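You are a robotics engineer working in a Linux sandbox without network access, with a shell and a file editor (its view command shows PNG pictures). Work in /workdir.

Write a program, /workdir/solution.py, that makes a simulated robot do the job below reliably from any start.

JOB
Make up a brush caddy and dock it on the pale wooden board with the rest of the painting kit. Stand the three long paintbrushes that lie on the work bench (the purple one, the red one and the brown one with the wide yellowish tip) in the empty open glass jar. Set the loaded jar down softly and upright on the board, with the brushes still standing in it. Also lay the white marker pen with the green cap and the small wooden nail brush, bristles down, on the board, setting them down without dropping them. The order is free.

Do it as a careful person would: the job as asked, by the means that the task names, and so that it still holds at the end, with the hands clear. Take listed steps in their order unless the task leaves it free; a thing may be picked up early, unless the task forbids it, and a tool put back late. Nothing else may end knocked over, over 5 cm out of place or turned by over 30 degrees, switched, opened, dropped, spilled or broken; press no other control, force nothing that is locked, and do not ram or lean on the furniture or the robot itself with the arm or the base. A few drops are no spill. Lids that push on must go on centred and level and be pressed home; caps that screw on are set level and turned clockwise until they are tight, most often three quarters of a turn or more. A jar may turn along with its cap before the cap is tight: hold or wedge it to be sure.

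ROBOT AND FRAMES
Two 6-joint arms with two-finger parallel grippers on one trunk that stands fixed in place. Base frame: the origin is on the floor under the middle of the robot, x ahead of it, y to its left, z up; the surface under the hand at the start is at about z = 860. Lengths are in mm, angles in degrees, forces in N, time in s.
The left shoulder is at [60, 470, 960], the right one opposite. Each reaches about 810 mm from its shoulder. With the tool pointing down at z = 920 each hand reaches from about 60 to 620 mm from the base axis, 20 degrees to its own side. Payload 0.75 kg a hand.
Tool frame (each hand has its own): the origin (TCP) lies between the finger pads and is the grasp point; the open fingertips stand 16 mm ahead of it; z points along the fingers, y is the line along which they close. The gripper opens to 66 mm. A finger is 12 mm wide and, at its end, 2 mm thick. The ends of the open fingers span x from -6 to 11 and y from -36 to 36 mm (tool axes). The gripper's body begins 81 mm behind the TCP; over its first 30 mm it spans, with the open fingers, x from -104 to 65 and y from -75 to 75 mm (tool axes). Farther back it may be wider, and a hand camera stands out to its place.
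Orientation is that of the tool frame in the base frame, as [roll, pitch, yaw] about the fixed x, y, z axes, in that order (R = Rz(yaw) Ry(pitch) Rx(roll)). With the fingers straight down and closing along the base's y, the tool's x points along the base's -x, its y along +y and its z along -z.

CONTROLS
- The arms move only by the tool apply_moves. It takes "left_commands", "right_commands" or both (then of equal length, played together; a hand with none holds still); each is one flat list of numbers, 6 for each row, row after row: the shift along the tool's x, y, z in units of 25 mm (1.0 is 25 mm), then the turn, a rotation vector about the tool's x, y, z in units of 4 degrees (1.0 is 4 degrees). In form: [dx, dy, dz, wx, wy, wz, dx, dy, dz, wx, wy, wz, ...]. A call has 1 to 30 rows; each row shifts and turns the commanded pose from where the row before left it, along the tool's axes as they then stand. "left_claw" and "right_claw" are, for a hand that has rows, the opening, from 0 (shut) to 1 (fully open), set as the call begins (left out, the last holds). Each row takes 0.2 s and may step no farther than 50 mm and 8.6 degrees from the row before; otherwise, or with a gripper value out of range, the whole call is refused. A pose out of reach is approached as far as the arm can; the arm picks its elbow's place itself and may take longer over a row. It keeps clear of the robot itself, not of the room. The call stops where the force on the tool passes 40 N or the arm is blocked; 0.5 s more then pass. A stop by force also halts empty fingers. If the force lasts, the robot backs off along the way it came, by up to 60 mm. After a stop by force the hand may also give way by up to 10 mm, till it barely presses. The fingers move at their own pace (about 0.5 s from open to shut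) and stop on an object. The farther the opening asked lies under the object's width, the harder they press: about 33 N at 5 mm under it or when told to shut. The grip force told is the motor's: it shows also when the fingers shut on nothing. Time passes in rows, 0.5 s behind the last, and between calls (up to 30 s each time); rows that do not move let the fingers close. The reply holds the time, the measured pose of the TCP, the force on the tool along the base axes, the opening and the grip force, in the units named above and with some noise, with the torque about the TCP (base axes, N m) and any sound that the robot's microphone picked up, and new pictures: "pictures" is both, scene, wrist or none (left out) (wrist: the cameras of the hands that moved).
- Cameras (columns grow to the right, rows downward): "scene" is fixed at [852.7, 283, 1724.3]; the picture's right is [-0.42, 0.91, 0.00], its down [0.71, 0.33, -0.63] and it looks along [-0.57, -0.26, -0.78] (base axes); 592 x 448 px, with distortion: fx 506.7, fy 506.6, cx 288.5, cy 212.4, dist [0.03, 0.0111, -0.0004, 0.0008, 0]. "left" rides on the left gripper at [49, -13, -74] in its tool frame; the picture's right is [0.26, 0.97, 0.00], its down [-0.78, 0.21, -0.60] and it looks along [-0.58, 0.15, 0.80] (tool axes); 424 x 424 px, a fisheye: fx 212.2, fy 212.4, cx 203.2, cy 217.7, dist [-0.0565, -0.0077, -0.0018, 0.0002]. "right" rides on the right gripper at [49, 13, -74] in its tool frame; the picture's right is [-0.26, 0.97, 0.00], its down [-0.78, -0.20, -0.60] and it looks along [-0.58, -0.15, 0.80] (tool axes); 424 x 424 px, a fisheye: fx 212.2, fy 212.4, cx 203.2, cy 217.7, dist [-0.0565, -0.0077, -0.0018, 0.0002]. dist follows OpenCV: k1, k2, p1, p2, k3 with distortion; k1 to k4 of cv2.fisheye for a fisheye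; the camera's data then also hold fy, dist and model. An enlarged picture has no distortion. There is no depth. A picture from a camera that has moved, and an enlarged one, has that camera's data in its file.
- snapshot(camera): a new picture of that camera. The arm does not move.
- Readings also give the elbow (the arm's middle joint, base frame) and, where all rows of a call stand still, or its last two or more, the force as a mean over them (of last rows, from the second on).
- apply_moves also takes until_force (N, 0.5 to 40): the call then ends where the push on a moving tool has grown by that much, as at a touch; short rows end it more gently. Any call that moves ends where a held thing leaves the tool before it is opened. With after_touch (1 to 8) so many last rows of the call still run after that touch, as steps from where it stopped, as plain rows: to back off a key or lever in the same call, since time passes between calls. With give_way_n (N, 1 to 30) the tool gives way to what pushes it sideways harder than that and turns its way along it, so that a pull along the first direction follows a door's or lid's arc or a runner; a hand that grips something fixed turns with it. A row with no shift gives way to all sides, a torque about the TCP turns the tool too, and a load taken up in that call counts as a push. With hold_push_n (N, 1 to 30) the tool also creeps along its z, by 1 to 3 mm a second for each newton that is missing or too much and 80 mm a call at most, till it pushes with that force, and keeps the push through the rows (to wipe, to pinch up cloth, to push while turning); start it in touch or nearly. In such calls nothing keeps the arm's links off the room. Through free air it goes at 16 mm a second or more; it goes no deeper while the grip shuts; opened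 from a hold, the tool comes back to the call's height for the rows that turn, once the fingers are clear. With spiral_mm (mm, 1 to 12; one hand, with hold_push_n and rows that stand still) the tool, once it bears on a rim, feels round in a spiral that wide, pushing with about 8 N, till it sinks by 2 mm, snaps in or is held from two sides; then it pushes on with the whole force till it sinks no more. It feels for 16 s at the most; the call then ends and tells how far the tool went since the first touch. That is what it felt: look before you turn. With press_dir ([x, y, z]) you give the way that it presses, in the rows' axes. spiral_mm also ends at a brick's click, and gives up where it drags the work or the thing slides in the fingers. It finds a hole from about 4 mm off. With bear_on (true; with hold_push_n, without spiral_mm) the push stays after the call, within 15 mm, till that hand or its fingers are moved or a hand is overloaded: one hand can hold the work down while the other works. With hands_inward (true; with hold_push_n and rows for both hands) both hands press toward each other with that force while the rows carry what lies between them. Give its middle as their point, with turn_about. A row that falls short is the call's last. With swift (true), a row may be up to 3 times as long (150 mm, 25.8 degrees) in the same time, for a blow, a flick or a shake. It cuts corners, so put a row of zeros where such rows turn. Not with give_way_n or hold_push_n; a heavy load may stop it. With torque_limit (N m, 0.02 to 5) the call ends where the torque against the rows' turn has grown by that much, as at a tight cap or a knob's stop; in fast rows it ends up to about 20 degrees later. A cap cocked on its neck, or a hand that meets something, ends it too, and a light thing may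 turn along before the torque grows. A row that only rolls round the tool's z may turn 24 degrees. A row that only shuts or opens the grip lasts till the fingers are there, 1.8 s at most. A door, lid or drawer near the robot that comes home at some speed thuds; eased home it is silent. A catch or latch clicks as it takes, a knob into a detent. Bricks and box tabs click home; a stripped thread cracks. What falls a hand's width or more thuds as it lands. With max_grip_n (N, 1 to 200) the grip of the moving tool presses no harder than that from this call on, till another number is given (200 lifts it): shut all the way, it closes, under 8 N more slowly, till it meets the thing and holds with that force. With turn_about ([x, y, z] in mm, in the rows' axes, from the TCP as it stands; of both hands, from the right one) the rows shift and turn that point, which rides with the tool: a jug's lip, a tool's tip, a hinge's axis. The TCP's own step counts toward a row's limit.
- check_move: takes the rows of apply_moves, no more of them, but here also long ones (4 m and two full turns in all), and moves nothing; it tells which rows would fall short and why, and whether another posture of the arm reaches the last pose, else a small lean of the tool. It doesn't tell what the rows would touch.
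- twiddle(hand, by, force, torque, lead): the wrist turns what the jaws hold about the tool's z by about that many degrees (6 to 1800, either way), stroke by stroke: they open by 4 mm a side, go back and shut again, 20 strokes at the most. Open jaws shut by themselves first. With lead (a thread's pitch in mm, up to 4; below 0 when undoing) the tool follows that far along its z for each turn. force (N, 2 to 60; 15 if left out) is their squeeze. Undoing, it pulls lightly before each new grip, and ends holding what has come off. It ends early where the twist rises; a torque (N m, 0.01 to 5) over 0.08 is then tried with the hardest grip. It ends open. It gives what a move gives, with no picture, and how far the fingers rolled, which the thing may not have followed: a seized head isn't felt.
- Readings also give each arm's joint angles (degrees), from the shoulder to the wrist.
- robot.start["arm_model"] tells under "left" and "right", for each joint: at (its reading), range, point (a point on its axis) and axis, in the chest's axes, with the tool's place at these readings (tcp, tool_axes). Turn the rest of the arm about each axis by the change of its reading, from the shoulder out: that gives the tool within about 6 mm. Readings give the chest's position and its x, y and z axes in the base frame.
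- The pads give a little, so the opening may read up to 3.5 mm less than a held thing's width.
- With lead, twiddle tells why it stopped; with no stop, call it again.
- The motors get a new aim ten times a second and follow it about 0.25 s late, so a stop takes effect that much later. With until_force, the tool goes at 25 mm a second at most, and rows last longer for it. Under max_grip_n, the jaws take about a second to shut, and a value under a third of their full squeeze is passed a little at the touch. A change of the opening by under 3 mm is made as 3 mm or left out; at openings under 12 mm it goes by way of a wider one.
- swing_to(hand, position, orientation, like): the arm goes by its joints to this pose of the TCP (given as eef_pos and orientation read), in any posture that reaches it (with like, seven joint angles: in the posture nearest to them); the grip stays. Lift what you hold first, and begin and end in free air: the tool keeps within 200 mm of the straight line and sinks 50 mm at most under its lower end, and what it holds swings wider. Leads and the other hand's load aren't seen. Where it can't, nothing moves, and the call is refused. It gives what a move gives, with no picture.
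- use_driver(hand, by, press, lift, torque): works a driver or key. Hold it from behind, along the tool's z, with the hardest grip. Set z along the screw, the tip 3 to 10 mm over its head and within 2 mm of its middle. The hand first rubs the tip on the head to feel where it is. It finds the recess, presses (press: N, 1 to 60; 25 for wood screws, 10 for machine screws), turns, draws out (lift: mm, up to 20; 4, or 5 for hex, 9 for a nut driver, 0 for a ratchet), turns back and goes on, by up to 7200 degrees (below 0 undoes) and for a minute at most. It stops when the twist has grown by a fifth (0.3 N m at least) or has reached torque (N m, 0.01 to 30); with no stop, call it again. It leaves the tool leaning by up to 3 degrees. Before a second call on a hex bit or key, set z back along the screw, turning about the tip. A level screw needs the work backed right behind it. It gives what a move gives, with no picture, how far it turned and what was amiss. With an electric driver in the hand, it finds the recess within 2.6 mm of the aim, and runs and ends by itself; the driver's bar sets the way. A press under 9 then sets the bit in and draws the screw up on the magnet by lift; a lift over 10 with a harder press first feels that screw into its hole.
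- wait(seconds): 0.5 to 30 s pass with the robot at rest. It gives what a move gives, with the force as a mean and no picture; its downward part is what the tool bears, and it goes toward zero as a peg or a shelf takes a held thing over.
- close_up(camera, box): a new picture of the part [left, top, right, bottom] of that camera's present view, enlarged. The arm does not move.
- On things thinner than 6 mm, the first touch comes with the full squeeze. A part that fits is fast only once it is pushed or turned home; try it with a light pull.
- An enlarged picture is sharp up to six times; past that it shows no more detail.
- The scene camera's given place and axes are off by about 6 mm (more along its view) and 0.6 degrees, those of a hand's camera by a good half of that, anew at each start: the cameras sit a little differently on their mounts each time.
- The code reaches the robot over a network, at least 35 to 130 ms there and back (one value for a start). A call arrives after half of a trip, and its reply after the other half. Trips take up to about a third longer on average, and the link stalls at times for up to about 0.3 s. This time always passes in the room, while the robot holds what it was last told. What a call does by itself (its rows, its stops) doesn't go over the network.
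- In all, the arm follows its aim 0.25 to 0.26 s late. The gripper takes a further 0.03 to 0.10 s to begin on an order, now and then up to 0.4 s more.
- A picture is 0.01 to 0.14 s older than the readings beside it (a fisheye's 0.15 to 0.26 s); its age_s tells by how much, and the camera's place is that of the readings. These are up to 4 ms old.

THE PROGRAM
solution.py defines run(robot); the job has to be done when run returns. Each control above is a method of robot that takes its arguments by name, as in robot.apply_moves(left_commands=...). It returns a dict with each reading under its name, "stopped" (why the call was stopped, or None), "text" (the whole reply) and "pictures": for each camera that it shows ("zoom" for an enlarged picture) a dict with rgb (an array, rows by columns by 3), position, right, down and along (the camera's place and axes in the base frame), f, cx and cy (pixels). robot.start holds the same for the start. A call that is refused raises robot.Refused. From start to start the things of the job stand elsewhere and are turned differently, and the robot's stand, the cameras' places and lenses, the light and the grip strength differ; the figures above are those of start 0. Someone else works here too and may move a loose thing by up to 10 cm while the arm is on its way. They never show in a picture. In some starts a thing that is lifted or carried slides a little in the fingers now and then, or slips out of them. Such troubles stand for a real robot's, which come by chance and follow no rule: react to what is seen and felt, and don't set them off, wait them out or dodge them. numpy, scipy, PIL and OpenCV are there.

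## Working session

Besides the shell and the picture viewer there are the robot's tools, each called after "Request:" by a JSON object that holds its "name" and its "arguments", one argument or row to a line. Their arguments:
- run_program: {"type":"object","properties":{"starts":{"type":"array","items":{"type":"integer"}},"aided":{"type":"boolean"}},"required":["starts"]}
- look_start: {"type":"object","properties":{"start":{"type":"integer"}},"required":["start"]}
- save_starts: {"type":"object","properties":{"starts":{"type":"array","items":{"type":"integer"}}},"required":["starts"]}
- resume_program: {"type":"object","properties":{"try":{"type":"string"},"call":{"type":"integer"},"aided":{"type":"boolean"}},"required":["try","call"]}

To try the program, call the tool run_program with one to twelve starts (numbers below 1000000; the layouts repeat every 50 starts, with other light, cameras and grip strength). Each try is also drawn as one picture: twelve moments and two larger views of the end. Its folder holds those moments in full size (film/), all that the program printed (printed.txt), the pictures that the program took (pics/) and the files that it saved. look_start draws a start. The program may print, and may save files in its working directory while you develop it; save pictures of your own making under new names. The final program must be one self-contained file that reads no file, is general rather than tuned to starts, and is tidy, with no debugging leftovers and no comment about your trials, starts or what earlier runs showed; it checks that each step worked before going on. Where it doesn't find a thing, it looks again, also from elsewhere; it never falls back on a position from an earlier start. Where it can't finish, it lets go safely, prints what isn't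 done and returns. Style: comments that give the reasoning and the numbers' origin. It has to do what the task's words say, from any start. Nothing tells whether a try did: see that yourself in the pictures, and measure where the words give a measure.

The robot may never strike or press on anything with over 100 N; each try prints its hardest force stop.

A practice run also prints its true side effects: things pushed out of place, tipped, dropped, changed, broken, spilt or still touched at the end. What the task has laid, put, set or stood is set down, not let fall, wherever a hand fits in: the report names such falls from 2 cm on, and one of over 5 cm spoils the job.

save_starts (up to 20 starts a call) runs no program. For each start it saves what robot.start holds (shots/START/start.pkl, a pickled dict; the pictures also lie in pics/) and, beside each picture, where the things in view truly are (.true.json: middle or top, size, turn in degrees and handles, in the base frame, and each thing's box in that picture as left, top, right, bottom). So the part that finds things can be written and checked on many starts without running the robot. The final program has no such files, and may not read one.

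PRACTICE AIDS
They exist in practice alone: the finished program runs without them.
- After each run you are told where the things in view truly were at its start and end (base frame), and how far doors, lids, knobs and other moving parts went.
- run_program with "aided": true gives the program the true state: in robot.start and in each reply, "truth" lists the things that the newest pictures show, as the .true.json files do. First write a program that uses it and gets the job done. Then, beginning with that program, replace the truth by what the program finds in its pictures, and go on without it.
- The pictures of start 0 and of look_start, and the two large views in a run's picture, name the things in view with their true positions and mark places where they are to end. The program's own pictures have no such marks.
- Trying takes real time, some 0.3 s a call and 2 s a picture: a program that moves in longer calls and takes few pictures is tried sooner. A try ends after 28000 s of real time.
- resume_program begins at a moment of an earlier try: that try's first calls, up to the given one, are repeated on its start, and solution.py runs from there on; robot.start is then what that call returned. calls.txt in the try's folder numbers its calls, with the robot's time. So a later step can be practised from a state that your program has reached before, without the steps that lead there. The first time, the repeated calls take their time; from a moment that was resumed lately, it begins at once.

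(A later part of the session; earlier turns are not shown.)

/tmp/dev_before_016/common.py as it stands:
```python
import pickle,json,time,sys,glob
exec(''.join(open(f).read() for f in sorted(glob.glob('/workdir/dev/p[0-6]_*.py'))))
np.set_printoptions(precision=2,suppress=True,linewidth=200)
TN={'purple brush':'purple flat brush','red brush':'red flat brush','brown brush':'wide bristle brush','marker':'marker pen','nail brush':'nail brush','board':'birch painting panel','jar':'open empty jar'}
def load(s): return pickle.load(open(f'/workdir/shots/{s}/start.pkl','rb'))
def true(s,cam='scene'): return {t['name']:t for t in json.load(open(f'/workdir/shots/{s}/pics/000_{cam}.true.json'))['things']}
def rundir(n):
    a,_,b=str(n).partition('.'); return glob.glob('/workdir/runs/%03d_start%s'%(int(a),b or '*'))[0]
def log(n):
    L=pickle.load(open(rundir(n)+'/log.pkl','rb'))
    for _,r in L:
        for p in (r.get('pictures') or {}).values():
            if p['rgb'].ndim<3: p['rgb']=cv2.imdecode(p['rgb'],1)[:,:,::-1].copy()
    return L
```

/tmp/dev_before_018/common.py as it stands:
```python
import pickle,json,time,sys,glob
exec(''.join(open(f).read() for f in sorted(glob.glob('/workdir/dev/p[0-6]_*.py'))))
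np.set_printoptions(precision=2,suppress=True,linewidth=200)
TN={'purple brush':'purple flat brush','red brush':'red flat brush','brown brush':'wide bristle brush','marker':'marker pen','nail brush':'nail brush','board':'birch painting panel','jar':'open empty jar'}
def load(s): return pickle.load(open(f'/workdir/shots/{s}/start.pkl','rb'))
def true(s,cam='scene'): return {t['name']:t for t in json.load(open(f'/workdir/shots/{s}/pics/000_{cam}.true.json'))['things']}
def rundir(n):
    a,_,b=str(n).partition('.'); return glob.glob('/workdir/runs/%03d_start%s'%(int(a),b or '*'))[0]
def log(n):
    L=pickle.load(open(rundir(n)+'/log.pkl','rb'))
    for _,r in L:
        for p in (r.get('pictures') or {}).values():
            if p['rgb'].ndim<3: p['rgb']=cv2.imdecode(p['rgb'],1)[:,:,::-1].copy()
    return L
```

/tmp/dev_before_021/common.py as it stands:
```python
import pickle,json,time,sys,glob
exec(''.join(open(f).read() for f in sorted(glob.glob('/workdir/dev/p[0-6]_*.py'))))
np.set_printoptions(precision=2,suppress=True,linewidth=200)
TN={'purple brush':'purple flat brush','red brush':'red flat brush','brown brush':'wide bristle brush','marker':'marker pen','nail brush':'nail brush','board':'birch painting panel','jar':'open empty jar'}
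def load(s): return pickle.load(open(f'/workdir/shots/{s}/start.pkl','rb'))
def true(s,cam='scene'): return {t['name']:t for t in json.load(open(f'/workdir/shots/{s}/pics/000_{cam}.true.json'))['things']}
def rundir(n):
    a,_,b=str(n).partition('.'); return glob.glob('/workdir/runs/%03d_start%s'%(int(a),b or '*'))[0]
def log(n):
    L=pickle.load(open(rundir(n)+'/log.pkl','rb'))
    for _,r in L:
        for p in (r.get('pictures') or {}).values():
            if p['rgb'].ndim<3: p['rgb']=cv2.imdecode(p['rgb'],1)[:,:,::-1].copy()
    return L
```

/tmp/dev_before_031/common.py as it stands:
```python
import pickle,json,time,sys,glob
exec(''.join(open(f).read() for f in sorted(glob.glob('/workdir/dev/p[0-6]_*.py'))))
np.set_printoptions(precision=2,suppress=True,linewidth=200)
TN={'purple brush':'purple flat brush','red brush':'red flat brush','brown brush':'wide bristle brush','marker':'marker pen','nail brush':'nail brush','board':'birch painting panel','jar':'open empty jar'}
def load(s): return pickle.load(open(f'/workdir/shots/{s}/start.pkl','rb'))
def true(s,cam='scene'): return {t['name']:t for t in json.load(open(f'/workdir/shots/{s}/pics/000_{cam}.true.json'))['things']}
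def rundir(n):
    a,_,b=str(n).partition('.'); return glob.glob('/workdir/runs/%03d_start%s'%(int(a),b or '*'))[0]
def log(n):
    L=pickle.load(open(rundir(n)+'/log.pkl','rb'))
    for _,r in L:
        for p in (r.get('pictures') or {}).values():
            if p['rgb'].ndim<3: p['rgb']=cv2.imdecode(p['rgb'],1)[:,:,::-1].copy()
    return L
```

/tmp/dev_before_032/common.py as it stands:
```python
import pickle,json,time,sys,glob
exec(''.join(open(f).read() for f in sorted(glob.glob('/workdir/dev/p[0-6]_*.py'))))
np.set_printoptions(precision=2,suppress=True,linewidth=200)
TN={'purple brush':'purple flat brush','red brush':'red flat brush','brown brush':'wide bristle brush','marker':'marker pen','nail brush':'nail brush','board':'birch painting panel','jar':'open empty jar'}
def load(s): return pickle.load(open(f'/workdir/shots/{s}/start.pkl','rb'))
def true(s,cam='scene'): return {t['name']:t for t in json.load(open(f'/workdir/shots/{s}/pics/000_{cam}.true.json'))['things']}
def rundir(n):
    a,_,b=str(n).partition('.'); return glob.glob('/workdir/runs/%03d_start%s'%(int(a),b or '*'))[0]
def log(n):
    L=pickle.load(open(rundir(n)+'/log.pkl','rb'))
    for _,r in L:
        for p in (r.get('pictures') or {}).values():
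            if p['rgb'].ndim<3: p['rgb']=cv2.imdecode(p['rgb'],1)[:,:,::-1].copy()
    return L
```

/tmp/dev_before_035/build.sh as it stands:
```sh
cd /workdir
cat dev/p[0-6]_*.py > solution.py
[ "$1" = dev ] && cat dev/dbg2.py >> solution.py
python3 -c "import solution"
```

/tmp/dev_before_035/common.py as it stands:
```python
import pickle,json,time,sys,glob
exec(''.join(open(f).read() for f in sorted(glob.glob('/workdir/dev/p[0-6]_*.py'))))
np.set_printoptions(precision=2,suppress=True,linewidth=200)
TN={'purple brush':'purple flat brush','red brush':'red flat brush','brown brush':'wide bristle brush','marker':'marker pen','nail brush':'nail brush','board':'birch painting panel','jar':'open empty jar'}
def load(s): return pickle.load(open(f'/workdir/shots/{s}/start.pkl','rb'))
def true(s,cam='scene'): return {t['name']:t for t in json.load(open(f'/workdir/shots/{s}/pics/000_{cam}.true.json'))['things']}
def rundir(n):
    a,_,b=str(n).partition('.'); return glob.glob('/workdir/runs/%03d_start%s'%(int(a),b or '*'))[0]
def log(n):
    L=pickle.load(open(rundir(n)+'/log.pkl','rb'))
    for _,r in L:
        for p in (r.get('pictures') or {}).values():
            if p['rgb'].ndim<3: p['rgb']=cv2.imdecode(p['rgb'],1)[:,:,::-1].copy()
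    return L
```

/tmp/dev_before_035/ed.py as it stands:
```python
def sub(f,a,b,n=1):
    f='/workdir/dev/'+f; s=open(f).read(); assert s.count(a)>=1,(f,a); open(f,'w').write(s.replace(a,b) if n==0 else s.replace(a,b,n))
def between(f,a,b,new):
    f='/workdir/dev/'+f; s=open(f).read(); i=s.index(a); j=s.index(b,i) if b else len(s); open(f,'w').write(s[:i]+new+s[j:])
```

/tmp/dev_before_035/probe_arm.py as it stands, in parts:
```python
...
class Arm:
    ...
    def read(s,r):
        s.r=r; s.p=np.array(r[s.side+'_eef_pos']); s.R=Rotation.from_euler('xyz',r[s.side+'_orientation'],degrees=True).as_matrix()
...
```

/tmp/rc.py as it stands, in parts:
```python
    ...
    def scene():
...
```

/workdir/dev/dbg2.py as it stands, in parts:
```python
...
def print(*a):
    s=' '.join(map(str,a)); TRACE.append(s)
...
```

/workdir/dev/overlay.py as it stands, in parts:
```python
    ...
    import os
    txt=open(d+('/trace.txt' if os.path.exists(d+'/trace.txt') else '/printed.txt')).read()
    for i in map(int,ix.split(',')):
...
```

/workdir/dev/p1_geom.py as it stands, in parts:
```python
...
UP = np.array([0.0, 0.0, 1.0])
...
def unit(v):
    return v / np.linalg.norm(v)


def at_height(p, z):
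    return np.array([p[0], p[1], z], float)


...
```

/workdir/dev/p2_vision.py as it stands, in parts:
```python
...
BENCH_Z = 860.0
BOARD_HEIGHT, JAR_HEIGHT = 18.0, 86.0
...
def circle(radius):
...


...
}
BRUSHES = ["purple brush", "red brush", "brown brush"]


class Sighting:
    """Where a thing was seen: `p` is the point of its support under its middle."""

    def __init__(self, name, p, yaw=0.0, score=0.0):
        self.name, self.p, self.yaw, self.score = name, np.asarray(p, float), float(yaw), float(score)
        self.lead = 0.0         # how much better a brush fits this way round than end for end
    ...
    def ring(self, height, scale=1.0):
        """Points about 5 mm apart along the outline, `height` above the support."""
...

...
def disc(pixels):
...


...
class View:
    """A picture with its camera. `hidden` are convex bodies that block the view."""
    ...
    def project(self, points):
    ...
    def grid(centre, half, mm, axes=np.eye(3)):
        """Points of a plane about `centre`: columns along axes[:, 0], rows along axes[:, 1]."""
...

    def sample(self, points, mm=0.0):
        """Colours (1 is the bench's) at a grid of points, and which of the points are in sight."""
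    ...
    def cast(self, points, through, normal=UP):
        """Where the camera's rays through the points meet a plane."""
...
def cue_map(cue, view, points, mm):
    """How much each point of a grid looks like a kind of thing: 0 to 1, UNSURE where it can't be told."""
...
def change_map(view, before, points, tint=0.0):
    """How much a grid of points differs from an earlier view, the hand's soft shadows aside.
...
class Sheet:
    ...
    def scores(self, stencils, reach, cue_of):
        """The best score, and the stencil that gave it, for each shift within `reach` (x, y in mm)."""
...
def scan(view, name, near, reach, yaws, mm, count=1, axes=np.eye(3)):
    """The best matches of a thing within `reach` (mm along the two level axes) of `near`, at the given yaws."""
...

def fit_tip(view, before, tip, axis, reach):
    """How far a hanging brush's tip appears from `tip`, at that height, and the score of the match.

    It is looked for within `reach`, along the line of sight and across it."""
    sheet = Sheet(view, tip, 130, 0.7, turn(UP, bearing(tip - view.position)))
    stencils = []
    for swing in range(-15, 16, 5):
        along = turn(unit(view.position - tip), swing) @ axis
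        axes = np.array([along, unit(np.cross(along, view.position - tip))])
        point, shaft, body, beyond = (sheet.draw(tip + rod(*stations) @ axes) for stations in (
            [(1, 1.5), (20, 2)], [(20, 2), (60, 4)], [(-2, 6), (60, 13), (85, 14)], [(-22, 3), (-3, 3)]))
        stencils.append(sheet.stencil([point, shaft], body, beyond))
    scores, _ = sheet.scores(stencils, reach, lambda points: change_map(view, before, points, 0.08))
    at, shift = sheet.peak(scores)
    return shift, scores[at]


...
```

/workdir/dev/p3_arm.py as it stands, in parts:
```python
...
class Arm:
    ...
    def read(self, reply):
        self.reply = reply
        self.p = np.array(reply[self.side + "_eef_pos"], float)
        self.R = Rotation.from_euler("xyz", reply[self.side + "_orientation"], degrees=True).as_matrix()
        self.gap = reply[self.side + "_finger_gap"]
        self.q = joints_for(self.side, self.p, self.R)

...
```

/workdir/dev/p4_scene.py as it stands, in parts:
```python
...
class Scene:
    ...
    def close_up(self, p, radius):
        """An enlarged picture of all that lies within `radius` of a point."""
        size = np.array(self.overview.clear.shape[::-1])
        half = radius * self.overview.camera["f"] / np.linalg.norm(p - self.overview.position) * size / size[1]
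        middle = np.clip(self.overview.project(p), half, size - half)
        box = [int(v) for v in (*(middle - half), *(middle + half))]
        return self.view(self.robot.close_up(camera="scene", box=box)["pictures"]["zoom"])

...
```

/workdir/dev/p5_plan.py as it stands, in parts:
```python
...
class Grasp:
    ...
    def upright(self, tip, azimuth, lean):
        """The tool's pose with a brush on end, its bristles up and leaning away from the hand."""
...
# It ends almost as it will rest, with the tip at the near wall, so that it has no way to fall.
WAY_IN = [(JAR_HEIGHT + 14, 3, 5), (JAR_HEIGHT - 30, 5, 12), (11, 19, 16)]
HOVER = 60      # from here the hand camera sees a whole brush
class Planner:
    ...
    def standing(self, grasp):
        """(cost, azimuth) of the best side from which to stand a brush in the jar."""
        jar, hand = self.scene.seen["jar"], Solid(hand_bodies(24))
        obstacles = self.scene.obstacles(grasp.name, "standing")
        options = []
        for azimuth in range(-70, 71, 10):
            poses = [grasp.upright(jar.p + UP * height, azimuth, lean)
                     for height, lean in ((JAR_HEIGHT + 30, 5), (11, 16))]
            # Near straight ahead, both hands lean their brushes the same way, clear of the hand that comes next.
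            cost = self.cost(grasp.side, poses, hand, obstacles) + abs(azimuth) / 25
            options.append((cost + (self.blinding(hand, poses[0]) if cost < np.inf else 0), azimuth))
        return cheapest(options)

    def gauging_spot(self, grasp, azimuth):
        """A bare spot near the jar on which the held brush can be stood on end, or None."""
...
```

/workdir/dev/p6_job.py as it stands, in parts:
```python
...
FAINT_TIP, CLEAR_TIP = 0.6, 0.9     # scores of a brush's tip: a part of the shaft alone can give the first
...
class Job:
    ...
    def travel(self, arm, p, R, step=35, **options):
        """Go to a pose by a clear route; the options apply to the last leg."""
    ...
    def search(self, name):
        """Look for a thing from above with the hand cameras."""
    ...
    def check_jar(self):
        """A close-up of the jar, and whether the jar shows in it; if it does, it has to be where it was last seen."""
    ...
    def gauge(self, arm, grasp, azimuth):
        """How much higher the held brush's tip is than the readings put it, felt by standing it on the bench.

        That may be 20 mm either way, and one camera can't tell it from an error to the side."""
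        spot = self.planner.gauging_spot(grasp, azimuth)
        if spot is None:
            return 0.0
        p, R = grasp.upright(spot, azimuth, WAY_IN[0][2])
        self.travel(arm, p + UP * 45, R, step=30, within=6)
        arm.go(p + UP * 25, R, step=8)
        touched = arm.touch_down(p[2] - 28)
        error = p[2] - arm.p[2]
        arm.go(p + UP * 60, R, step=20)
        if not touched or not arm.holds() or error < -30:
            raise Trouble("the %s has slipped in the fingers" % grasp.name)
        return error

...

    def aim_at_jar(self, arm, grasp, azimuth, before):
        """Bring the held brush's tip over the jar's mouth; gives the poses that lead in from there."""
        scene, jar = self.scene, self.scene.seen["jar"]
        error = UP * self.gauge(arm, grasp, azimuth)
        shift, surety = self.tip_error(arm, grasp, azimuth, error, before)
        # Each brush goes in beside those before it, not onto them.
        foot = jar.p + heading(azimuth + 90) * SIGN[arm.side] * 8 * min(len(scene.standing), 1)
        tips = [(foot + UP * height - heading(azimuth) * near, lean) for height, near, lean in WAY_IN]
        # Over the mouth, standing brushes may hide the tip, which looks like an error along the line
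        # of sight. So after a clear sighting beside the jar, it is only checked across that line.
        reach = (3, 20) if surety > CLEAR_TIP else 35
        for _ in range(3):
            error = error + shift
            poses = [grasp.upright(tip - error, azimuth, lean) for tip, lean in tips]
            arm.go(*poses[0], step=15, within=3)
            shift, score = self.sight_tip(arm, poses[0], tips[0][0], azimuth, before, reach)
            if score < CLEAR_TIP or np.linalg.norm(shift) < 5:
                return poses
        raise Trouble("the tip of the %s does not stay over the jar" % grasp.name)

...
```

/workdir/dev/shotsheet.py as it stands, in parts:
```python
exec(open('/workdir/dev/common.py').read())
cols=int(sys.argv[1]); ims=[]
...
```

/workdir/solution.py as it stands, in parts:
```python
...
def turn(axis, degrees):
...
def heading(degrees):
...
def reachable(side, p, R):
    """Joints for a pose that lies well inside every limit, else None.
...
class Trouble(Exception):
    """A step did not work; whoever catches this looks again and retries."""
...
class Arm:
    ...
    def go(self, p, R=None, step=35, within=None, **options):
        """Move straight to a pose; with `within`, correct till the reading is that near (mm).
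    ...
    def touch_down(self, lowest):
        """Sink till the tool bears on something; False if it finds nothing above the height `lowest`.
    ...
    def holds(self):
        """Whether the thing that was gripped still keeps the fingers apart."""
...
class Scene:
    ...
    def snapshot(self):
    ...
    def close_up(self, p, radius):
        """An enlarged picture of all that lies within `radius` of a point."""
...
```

View /workdir/view/a.png

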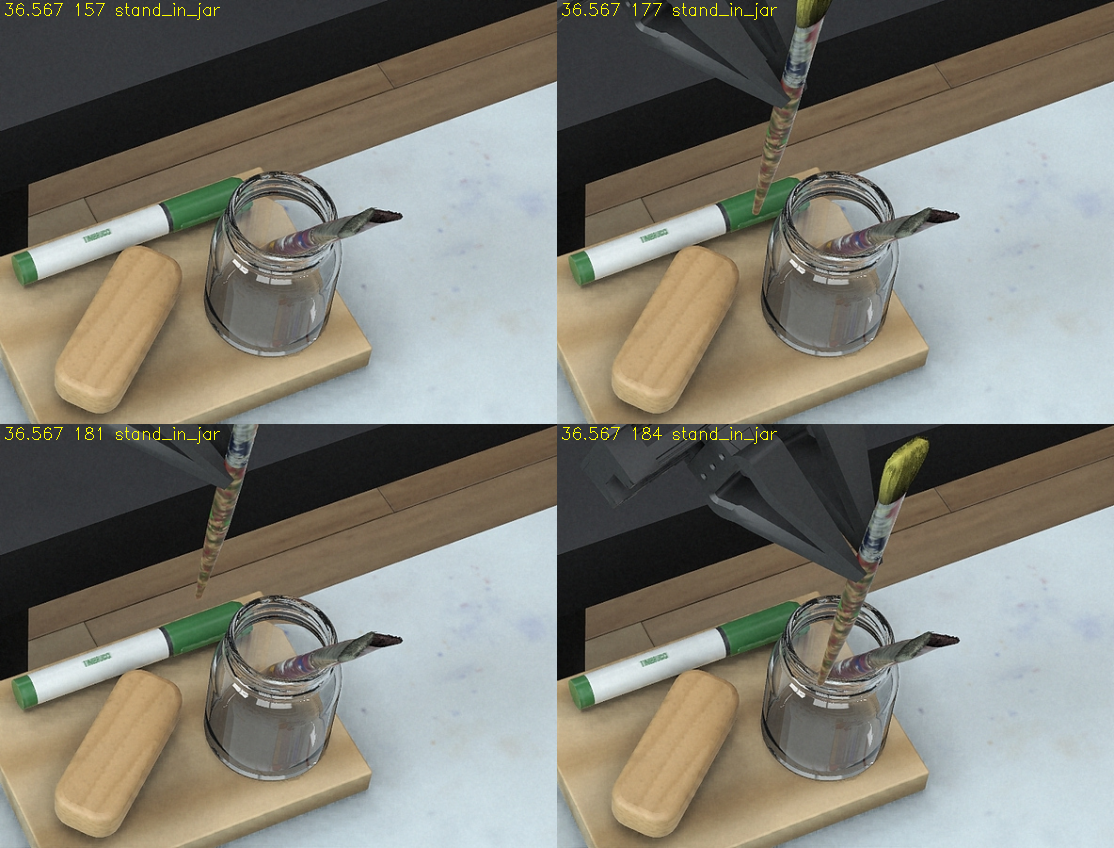

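```bash
cd /workdir && cat > /tmp/nb0.py <<'E'
exec(open('/workdir/dev/common.py').read())
import re
data=[]; H={'marker':[],'nail brush':[],'jar':[]}
for d in sorted(glob.glob('/workdir/runs/03[2-6]_start*')):
    n=d.split('/')[-1].replace('_start','.')
    tr=open(d+'/trace.txt').read()
    ff=re.findall(r'(\d+) fit_fingers -> \[([^\]]+)\] ([\d.]+)',tr)
    L=log(n); sw=[]
    for (i,sh,sc),side in zip(ff,('left','right')):
        if float(sc)>0.5:
            r=L[int(i)][1]; ray=np.array(L[int(i)-1][1][side+'_eef_pos'])-r['pictures']['zoom']['position']; sw.append(np.cross(unit(ray+np.array(sh.split(),float)),unit(ray)))
    aim=Rotation.from_rotvec(np.mean(sw,0)).as_matrix()
    be=re.search(r'inspect -> <board .*? err \[([^\]]+)\]',tr); be=np.array(be[1].split(),float)
    me=re.findall(r'inspect -> <(?:marker|jar) \[[^\]]* 878\. *\] y\S+ s0.[6-9]\d err \[([^\]]+)\]',tr)
    bias=np.median([be]+[np.array(m.split(),float) for m in me],0)
    for m in re.finditer(r'^(\d+) set_down +<([a-z ]+) \[([^\]]+)\] y(\S+) .*?> \[([^\]]+)\] *\n((?:  .*\n)+)',tr,re.M):
        name=m[2]; spot=Sighting(name,np.array(m[3].split(),float),float(m[4])); p=np.array(m[5].split(),float)
        z=[float(v) for v in re.findall(r'touch_down -> True z ([\d.]+)',m[6])]
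        if z: H[name].append((z[0]-p[2],z[-1]-z[0]))
        if name!='nail brush': continue
        side=re.findall(r'bring_to_board +<(\w+)',tr[:m.start()])[-1]
        for k,s in enumerate(re.finditer(r'(\d+) scan -> <nail brush \[([^\]]+)\]',m[6])):
            i=int(s[1]); r=L[i][1]; T=[t for t in r.get('truth') or [] if t['name']=='nail brush']
            if not T: T=[t for t in L[i-1][1].get('truth') or [] if t['name']=='nail brush']
            if not T: print('no truth',n,i); continue
            pic=r['pictures']['zoom']; pic=dict(pic,**{a:aim@pic[a] for a in('right','down','along')}); pic['rgb']=cv2.imencode('.jpg',pic['rgb'],[1,97])[1]
            q=L[i-1][1]
            data.append(dict(n=n,i=i,k=k,pic=pic,spot=spot.p,yaw=spot.yaw,z=float(s[2].split()[2]),true=np.array(T[0]['centre'])-UP*17+np.append(bias,0),tyaw=T[0]['yaw'],
                 p=np.array(q[side+'_eef_pos']),R=Rotation.from_euler('xyz',q[side+'_orientation'],degrees=True).as_matrix()))
pickle.dump(data,open('/tmp/nb.pkl','wb')); print(len(data))
for k,v in H.items(): print(k,len(v)); print(np.percentile(v,[0,5,25,50,75,95,100],axis=0).T)
E
python3 /tmp/nb0.py
cat > /tmp/nb1.py <<'E'
exec(open('/workdir/dev/common.py').read())
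data=pickle.load(open('/tmp/nb.pkl','rb'))
def undark(view,th,grow):
    c=view.rgb/view.white; dark=((c.max(-1)<th)&(np.ptp(c,axis=-1)<0.08)).astype(np.uint8)
    dark=cv2.dilate(cv2.morphologyEx(dark,cv2.MORPH_OPEN,disc(5)),disc(grow)); v=copy.copy(view); v.clear=view.clear&(1-dark); return v
V={'now':lambda v:v,'d.55':lambda v:undark(v,0.55,13),'d.65':lambda v:undark(v,0.65,13),'d.55g':lambda v:undark(v,0.55,19)}
R={k:[] for k in V}
for d in data:
    view=View(dict(d['pic'],rgb=cv2.imdecode(d['pic']['rgb'],1))); b=at_height(d['spot'],d['z'])
    true=view.cast(d['true']+UP*25,b+UP*25)-UP*25
    for k,f in V.items():
        fit=scan(f(view),'nail brush',b,26,d['yaw']+np.array([-3,0,3]),1)[0]
        R[k].append((fit.score,np.linalg.norm(fit.p-true),np.linalg.norm(b-true),d['k']))
for k,r in R.items():
    r=np.array(r); print(k,'score',np.percentile(r[:,0],[0,10,50,90]),'err',np.percentile(r[:,1],[50,75,90,100]),'raw',np.percentile(r[:,2],[50,75,90,100]))
    print('   bad',[(d['n'],d['i'],round(s,2),round(e)) for d,(s,e,_,_) in zip(data,r.tolist()) if e>7])
E
python3 /tmp/nb1.py
```

```text
Traceback (most recent call last):
  File "/tmp/nb0.py", line 29, in <module>
    p=np.array(q[side+'_eef_pos']),R=Rotation.from_euler('xyz',q[side+'_orientation'],degrees=True).as_matrix()))
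               ~^^^^^^^^^^^^^^^^^
KeyError: 'right_eef_pos'
Traceback (most recent call last):
  File "/tmp/nb1.py", line 2, in <module>
    data=pickle.load(open('/tmp/nb.pkl','rb'))
                     ~~~~^^^^^^^^^^^^^^^^^^^^
FileNotFoundError: [Errno 2] No such file or directory: '/tmp/nb.pkl'
```

```bash
cd /workdir && sed -i "s/            q=L\[i-1\]\[1\]/            q=[x for _,x in L[:i] if side+'_eef_pos' in x][-1]/" /tmp/nb0.py && python3 /tmp/nb0.py && python3 /tmp/nb1.py
```

```text
78
marker 39
[[-9.5  -5.01 -1.1   0.5   1.9   5.81  7.3 ]
 [-1.7  -0.45  0.    0.    0.    0.11  0.2 ]]
nail brush 39
[[-10.1   -4.64  -0.85   0.2    1.5    5.17   6.1 ]
 [ -2.8   -1.85  -0.1    0.     0.     0.31  13.4 ]]
jar 44
[[-4.5  -2.89 -1.1  -0.1   0.88  2.37  3.2 ]
 [ 0.    0.    0.    0.    0.    0.    0.5 ]]
now score [0.24 0.34 0.46 0.63] err [ 3.14  6.1   9.42 38.18] raw [ 5.2   8.24 10.62 16.91]
   bad [('033.312', 63, 0.49, 7), ('033.323', 53, 0.4, 13), ('033.323', 61, 0.42, 12), ('033.366', 56, 0.4, 18), ('033.366', 61, 0.44, 11), ('033.388', 56, 0.35, 9), ('034.107', 68, 0.42, 27), ('034.107', 73, 0.51, 8), ('034.459', 66, 0.37, 9), ('034.86', 67, 0.37, 38), ('035.502', 46, 0.42, 8), ('035.509', 65, 0.37, 8), ('036.552', 38, 0.44, 8), ('036.580', 58, 0.26, 29), ('036.580', 63, 0.34, 30)]
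d.55 score [0.18 0.22 0.36 0.51] err [ 3.05  6.23  9.89 28.97] raw [ 5.2   8.24 10.62 16.91]
   bad [('033.312', 56, 0.21, 23), ('033.334', 69, 0.39, 8), ('033.355', 41, 0.41, 11), ('033.366', 61, 0.22, 10), ('033.388', 63, 0.29, 17), ('033.63', 92, 0.35, 20), ('034.107', 68, 0.22, 24), ('034.107', 73, 0.29, 10), ('034.416', 60, 0.47, 13), ('034.459', 66, 0.36, 9), ('035.502', 46, 0.45, 8), ('035.509', 71, 0.42, 10), ('035.539', 50, 0.22, 7), ('036.552', 38, 0.46, 8), ('036.559', 66, 0.36, 7), ('036.589', 57, 0.21, 9), ('036.589', 62, 0.4, 9), ('036.663', 97, 0.4, 29)]
d.65 score [0.12 0.22 0.36 0.5 ] err [ 3.32  6.52 10.41 28.97] raw [ 5.2   8.24 10.62 16.91]
   bad [('033.312', 56, 0.21, 23), ('033.334', 69, 0.39, 8), ('033.355', 41, 0.41, 11), ('033.366', 61, 0.22, 10), ('033.388', 63, 0.15, 12), ('033.63', 92, 0.35, 20), ('034.107', 68, 0.22, 24), ('034.107', 73, 0.29, 10), ('034.416', 60, 0.47, 13), ('034.427', 39, 0.26, 12), ('034.459', 66, 0.38, 9), ('035.502', 46, 0.45, 8), ('035.509', 71, 0.42, 10), ('035.539', 50, 0.22, 7), ('036.552', 38, 0.46, 8), ('036.559', 66, 0.36, 7), ('036.589', 57, 0.21, 9), ('036.589', 62, 0.4, 9), ('036.663', 97, 0.4, 29)]
d.55g score [0.14 0.21 0.34 0.48] err [ 3.21  7.06 13.44 41.77] raw [ 5.2   8.24 10.62 16.91]
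   bad [('033.301', 62, 0.43, 8), ('033.312', 56, 0.16, 19), ('033.334', 69, 0.39, 8), ('033.355', 41, 0.38, 11), ('033.366', 61, 0.21, 10), ('033.388', 56, 0.15, 19), ('033.388', 63, 0.26, 17), ('033.63', 92, 0.34, 20), ('034.107', 68, 0.22, 24), ('034.416', 60, 0.4, 12), ('034.427', 39, 0.25, 11), ('034.459', 66, 0.36, 9), ('034.86', 67, 0.23, 42), ('035.502', 46, 0.45, 8), ('035.509', 71, 0.41, 10), ('035.539', 50, 0.22, 7), ('036.552', 38, 0.44, 9), ('036.559', 66, 0.31, 7), ('036.589', 62, 0.4, 9), ('036.663', 91, 0.39, 29), ('036.663', 97, 0.39, 29)]
```

```bash
cd /workdir && python3 - <<'E'
import glob,re,numpy as np
rows=[]
for f in sorted(glob.glob('runs/03[2-6]_start*/trace.txt')):
    tr=open(f).read()
    be=np.array(re.search(r'inspect -> <board .*? err \[([^\]]+)\]',tr)[1].split(),float)
    for m in re.finditer(r'(\d+) inspect -> <nail brush \[[^\]]* 878\. *\] y\S+ s(\S+) err \[([^\]]+)\] (\S+)>',tr):
        rows.append((float(m[2]),int(np.linalg.norm(np.array(m[3].split(),float)-be)),f[5:-10].replace('_start','.'),int(m[1])))
print(len(rows)); print('good',sorted(r[0] for r in rows if r[1]<7)); print('bad',sorted(r for r in rows if r[1]>=7)[::-1][:15]); print(sorted(r for r in rows if r[1]<7)[:6])
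E
cat > /tmp/nb2.py <<'E'
exec(open('/workdir/dev/common.py').read())
data=pickle.load(open('/tmp/nb.pkl','rb')); ims=[]
for d in data:
    if (d['n'],d['i']) in [('033.312',56),('033.366',61),('033.388',63),('033.63',92),('034.107',68),('034.416',60),('036.663',97),('034.86',67),('033.323',61)]:
        view=View(dict(d['pic'],rgb=cv2.imdecode(d['pic']['rgb'],1))); im=np.ascontiguousarray(view.rgb[:,:,::-1].astype(np.uint8))
        for q in view.project(Sighting('nail brush',d['true'],d['tyaw']).ring(32))[::2]: cv2.circle(im,tuple(int(v) for v in q),1,(0,0,255),-1)
        cv2.putText(im,'%s %d'%(d['n'],d['i']),(3,15),0,0.55,(0,255,255),1); ims.append(cv2.resize(im,(400,303),interpolation=cv2.INTER_AREA))
cv2.imwrite('/workdir/view/a.png',np.vstack([np.hstack(ims[i:i+3]) for i in range(0,9,3)]))
E
python3 /tmp/nb2.py
```

```text
60
good [0.41, 0.42, 0.42, 0.42, 0.54, 0.56, 0.57, 0.57, 0.58, 0.59, 0.6, 0.6, 0.61, 0.62, 0.62, 0.63, 0.64, 0.65, 0.66, 0.67, 0.68, 0.68, 0.68, 0.68, 0.69, 0.71, 0.71, 0.71, 0.72, 0.73, 0.73, 0.74, 0.74, 0.75, 0.76, 0.76, 0.78, 0.79, 0.8, 0.81, 0.81, 0.81, 0.83, 0.87]
bad [(0.67, 9, '035.517', 81), (0.64, 485, '035.530', 67), (0.64, 7, '033.366', 66), (0.56, 8, '036.552', 49), (0.54, 8, '035.502', 56), (0.53, 10, '034.459', 79), (0.53, 9, '032.256', 66), (0.47, 42, '036.580', 219), (0.4, 42, '036.580', 150), (0.4, 42, '036.580', 73), (0.39, 42, '036.580', 189), (0.39, 42, '036.580', 111), (-0.08, 89, '036.580', 188), (-0.08, 89, '036.580', 149), (-0.08, 89, '036.580', 112)]
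[(0.41, 3, '036.580', 148), (0.42, 3, '036.580', 72), (0.42, 3, '036.580', 110), (0.42, 3, '036.580', 187), (0.54, 1, '035.509', 82), (0.56, 0, '035.507', 71)]
```

View /workdir/view/a.png

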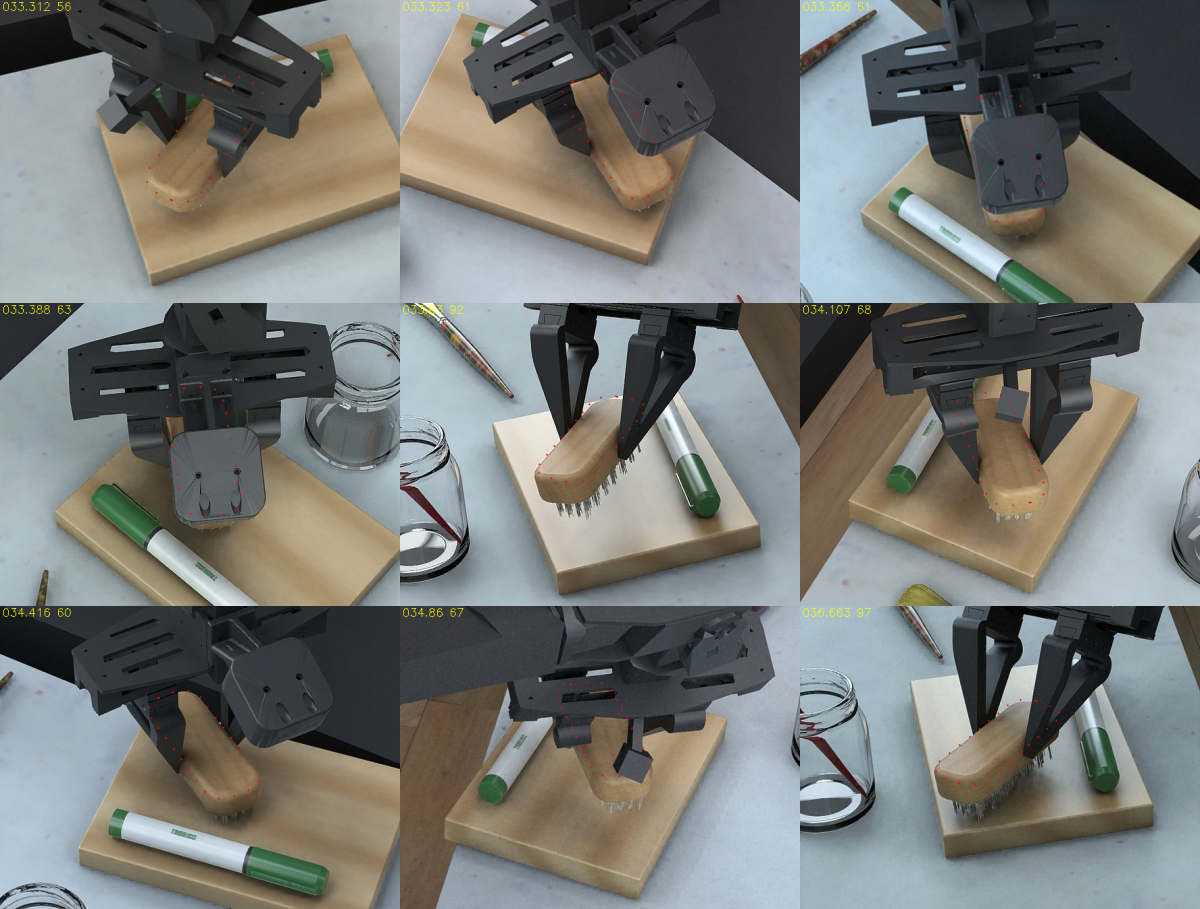

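```bash
cd /workdir && for d in /tmp/dev_before_021 /tmp/dev_before_031; do echo == $d; sed -n '/def bring_to_board/,/def gauge/p' $d/p6_job.py | head -34; done; ls runs | sed 's/_.*//' | uniq -c | tr '\n' ' '; for r in 021 023 025 027 029 030; do echo $r; grep -h -A6 "bring_to_board   <.* nail" runs/${r}_*/trace.txt 2>/dev/null | grep "<board" | cut -c1-100 | head -8; done
```

```text
== /tmp/dev_before_021
    def bring_to_board(self, arm, grasp, spots):
        """Set the held thing down on the board, which is checked once more from just above it."""
        name, scene = grasp.name, self.scene
        # The arm errs in height as it did at the pick; sideways only if the hand goes neither far nor round.
        offset = self.offset * (1 if name == "jar" else UP)
        for _ in range(3):
            cost, way = self.planner.setting(grasp, self.planner.roomiest(name, spots)[1])
            if cost == np.inf:
                break
            hold, spot = way
            p, R = hold.at(spot, 25)
            self.travel(arm, p + offset, R, step=12 if name == "jar" else 20, within=4)
            if not scene.board_moved():
                self.set_down(arm, hold, spot, offset - self.load_error(arm, hold, spot, offset))
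                self.placed.add(name)
                return
            self.over_origin(arm)
            scene.survey()
            if "board" not in scene.seen:
                break
            spots = self.planner.layout()
        raise Trouble("the %s cannot be brought to the board" % name)

    def gauge(self, arm, grasp, azimuth):
== /tmp/dev_before_031
    def bring_to_board(self, arm, grasp, spots):
        """Set the held thing down on the board, which is checked once more from just above it."""
        name, scene = grasp.name, self.scene
        # The arm errs in height as it did at the pick; sideways only if the hand goes neither far nor round.
        offset = self.offset * (1 if name == "jar" else UP)
        for _ in range(3):
            cost, way = self.planner.setting(grasp, self.planner.roomiest(name, spots)[1])
            if cost == np.inf:
                break
            hold, spot = way
            p, R = hold.at(spot, 25)
            self.travel(arm, p + offset, R, step=12 if name == "jar" else 20, within=4)
            if not scene.board_moved():
                self.set_down(arm, hold, spot, offset - self.load_error(arm, hold, spot, offset))
                self.placed.add(name)
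                return
            self.over_origin(arm)
            scene.survey()
            if "board" not in scene.seen:
                break
            spots = self.planner.layout()
        raise Trouble("the %s cannot be brought to the board" % name)

    def gauge(self, arm, grasp, azimuth):
      1 003       1 004       1 005       1 006       1 007       2 008       1 009       1 010      12 011       1 012       1 013       6 014       8 015       8 016       8 017       8 018       8 019       6 020       8 021       8 022      12 023      10 030       8 031      12 032      10 033      10 034      11 035       8 036 021
  58 scan -> <board [247.  -3. 860.] y111 s0.34 err [-15.   3.] -1> 
  58 scan -> <board [247.  -3. 860.] y111 s0.34 err [-15.   3.] -1> 
  56 scan -> <board [267.  -81.5 860. ] y2 s0.52 err [2.  5.5] 0> 
  56 scan -> <board [267.  -81.5 860. ] y2 s0.52 err [2.  5.5] 0> 
  55 scan -> <board [ 339.5 -156.5  860. ] y82 s0.49 err [0.5 2.5] -2> 
  55 scan -> <board [ 339.5 -156.5  860. ] y82 s0.49 err [0.5 2.5] -2> 
  58 scan -> <board [312.5  -1.  860. ] y84 s0.47 err [-6.5 -8. ] 1> 
  58 scan -> <board [312.5  -1.  860. ] y84 s0.47 err [-6.5 -8. ] 1> 
023
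  53 scan -> <board [334.5 -90.  860. ] y38 s0.49 err [-4.5  3. ] -1> 
  53 scan -> <board [334.5 -90.  860. ] y38 s0.49 err [-4.5  3. ] -1> 
  54 scan -> <board [246.  -46.5 860. ] y107 s0.53 err [-10.    1.5] 0> 
  54 scan -> <board [246.  -46.5 860. ] y107 s0.53 err [-10.    1.5] 0> 
  53 scan -> <board [390.5 -88.5 860. ] y89 s0.56 err [-0.5 -6.5] 0> 
  53 scan -> <board [390.5 -88.5 860. ] y89 s0.56 err [-0.5 -6.5] 0> 
  50 scan -> <board [376.5  23.  860. ] y1 s0.42 err [-1.5  2. ] 1> 
  50 scan -> <board [376.5  23.  860. ] y1 s0.42 err [-1.5  2. ] 1> 
025
027
029
030
  51 scan -> <board [377.  25. 860.] y0 s0.34 err [-1.  0.] -1> 
  51 scan -> <board [377.  25. 860.] y0 s0.34 err [-1.  0.] -1> 
  62 scan -> <board [357.5   1.  860. ] y87 s0.36 err [-0.5 -8. ] 1> 
  62 scan -> <board [357.5   1.  860. ] y87 s0.36 err [-0.5 -8. ] 1> 
  53 scan -> <board [338.  -20.5 860. ] y90 s0.45 err [-7.  -9.5] 0> 
  53 scan -> <board [338.  -20.5 860. ] y90 s0.45 err [-7.  -9.5] 0> 
  59 scan -> <board [318.5 -24.5 860. ] y102 s0.36 err [ 3.5 -4.5] -1> 
  59 scan -> <board [318.5 -26.5 860. ] y102 s0.37 err [ 3.5 -6.5] -1> 
```

```bash
cd /workdir && cp -r dev /tmp/dev_before_037 && python3 - <<'E'
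import sys; sys.path.insert(0,'dev')
from ed import *
sub('p2_vision.py','''def fit_tip(view, before, tip, axis, reach):
    """How far a hanging brush's tip appears from `tip`, at that height, and the score of the match.

    It is looked for within `reach`, along the line of sight and across it."""
''','''def fit_tip(view, tip, azimuth, reach, before=None):
    """How far a hanging brush's tip appears from `tip`, at that height, and the score of the match.

    It is looked for within `reach`, along the line of sight and across it: as a change
    from an earlier view if one is given, else as a dark streak against the bench."""
    def cue_of(points):
        return change_map(view, before, points, 0.08) if before else cue_map("thin", view, points, sheet.mm)

''')
sub('p2_vision.py','''        along = turn(unit(view.position - tip), swing) @ axis
''','''        along = turn(unit(view.position - tip), swing) @ hanging(azimuth)
''')
sub('p2_vision.py','''    scores, _ = sheet.scores(stencils, reach, lambda points: change_map(view, before, points, 0.08))
''','''    scores, _ = sheet.scores(stencils, reach, cue_of)
''')
sub('p2_vision.py','''BRUSHES = ["purple brush", "red brush", "brown brush"]
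''','''BRUSHES = ["purple brush", "red brush", "brown brush"]
HANGING_LEAN = 5        # of a brush that is held on end, away from the hand


def hanging(azimuth):
    """The direction from the tip to the bristles of a brush that is held on end."""
    return turn(heading(azimuth + 90), HANGING_LEAN) @ UP
''')
sub('p5_plan.py','WAY_IN = [(JAR_HEIGHT + 14, 3, 5),','WAY_IN = [(JAR_HEIGHT + 14, 3, HANGING_LEAN),')
sub('p5_plan.py','WAY_IN[0][2]','HANGING_LEAN',0)
sub('p5_plan.py','''for height, lean in ((JAR_HEIGHT + 30, 5), (11, 16))]''','''for height, lean in ((JAR_HEIGHT + 30, HANGING_LEAN), (11, 16))]''')
between('p6_job.py','    def gauge(self','    def aim_at_jar','''    def gauge(self, arm, grasp, azimuth):
        """How far the held brush's tip is from where the readings put it, and whether that is known sideways too.

        The height may be off by 20 mm, and one camera can't tell that from an error to the side. So the brush
        is stood on the bench: then its height is felt, and its tip is seen against a pale, plain ground."""
        spot = self.planner.gauging_spot(grasp, azimuth)
        if spot is None:
            return np.zeros(3), False
        p, R = grasp.upright(spot, azimuth, HANGING_LEAN)
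        self.travel(arm, p + UP * 45, R, step=30, within=6)
        arm.go(p + UP * 25, R, step=8)
        touched = arm.touch_down(p[2] - 28)
        believed = arm.p + arm.R @ R.T @ (spot - p)
        shift, score = fit_tip(self.scene.close_up(spot + UP * 30, 90), at_height(believed, BENCH_Z), azimuth, 35)
        arm.go(p + UP * 60, R, step=20)
        if not touched or not arm.holds() or believed[2] > BENCH_Z + 30:
            raise Trouble("the %s has slipped in the fingers" % grasp.name)
        seen = score > 0.8
        return UP * (BENCH_Z - believed[2]) + shift * seen, seen

    def sight_tip(self, arm, pose, tip, azimuth, before, reach=35):
        """How far the held brush's tip appears from `tip`, where the pose should put it, and the score."""
        view = self.check_jar()[0]
        p, R = pose
        return fit_tip(view, arm.p + arm.R @ R.T @ (tip - p), azimuth, reach, before)

    def tip_error(self, arm, grasp, azimuth, error, before):
        """Hold the brush on end beside the jar's mouth and see how far its tip is off to the side, and how surely."""
        jar, axis = self.scene.seen["jar"], hanging(azimuth)

        def paleness(tip):      # the dark handle shows best against the bench, the brightest thing in blue
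            axes = np.column_stack([axis, unit(np.cross(axis, before.position - tip))])
            colours, seen = before.sample(View.grid(tip + 25 * axis, (55, 14), 2, axes))
            return np.mean(np.minimum(colours[..., 2], 1) * seen)

        tips = [jar.p + UP * (JAR_HEIGHT + 25) + 45 * heading(azimuth + swing) for swing in range(120, 241, 30)]
        tips = [tip for tip in tips if reachable(arm.side, *grasp.upright(tip - error, azimuth, HANGING_LEAN)) is not None]
        best = None, 0.0
        for tip in sorted(tips, key=paleness, reverse=True)[:3]:
            pose = grasp.upright(tip - error, azimuth, HANGING_LEAN)
            self.travel(arm, *pose, step=30, within=4)
            best = max(best, self.sight_tip(arm, pose, tip, azimuth, before), key=lambda sighting: sighting[1])
            if best[1] > CLEAR_TIP:
                break
        if best[1] < FAINT_TIP:
            raise Trouble("the tip of the %s does not show" % grasp.name)
        return best

''')
sub('p6_job.py','''        error = UP * self.gauge(arm, grasp, azimuth)
''','''        error, gauged = self.gauge(arm, grasp, azimuth)
''')
E
cat > dev/extra.py <<'E'

# data gathering: the hand camera at set-down
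_le=Job.load_error
def _le2(s,spot,height):
    arm=[a for a in s.arms.values() if a.held][0]
    if spot.name!='jar':
        r=s.scene.robot.snapshot(camera=arm.side)
        r['dev']=dict(side=arm.side,p=arm.p,R=arm.R,gap=arm.gap,mount=arm.mount,load=arm.held.load(),place=arm.held.place,axes=arm.held.axes,name=spot.name,spot=(spot.p,spot.yaw),height=height,
                      seen={k:(v.p,v.yaw) for k,v in s.scene.seen.items()})
    e=_le(s,spot,height)
    if spot.name!='jar': r['dev']['true']=dict(TRUE); r['dev']['e']=e
    return e*(spot.name!='nail brush')
Job.load_error=_le2
E
sh dev/build.sh dev; cat dev/extra.py >> solution.py; python3 -c "import solution"
```

```text
(no output)
```

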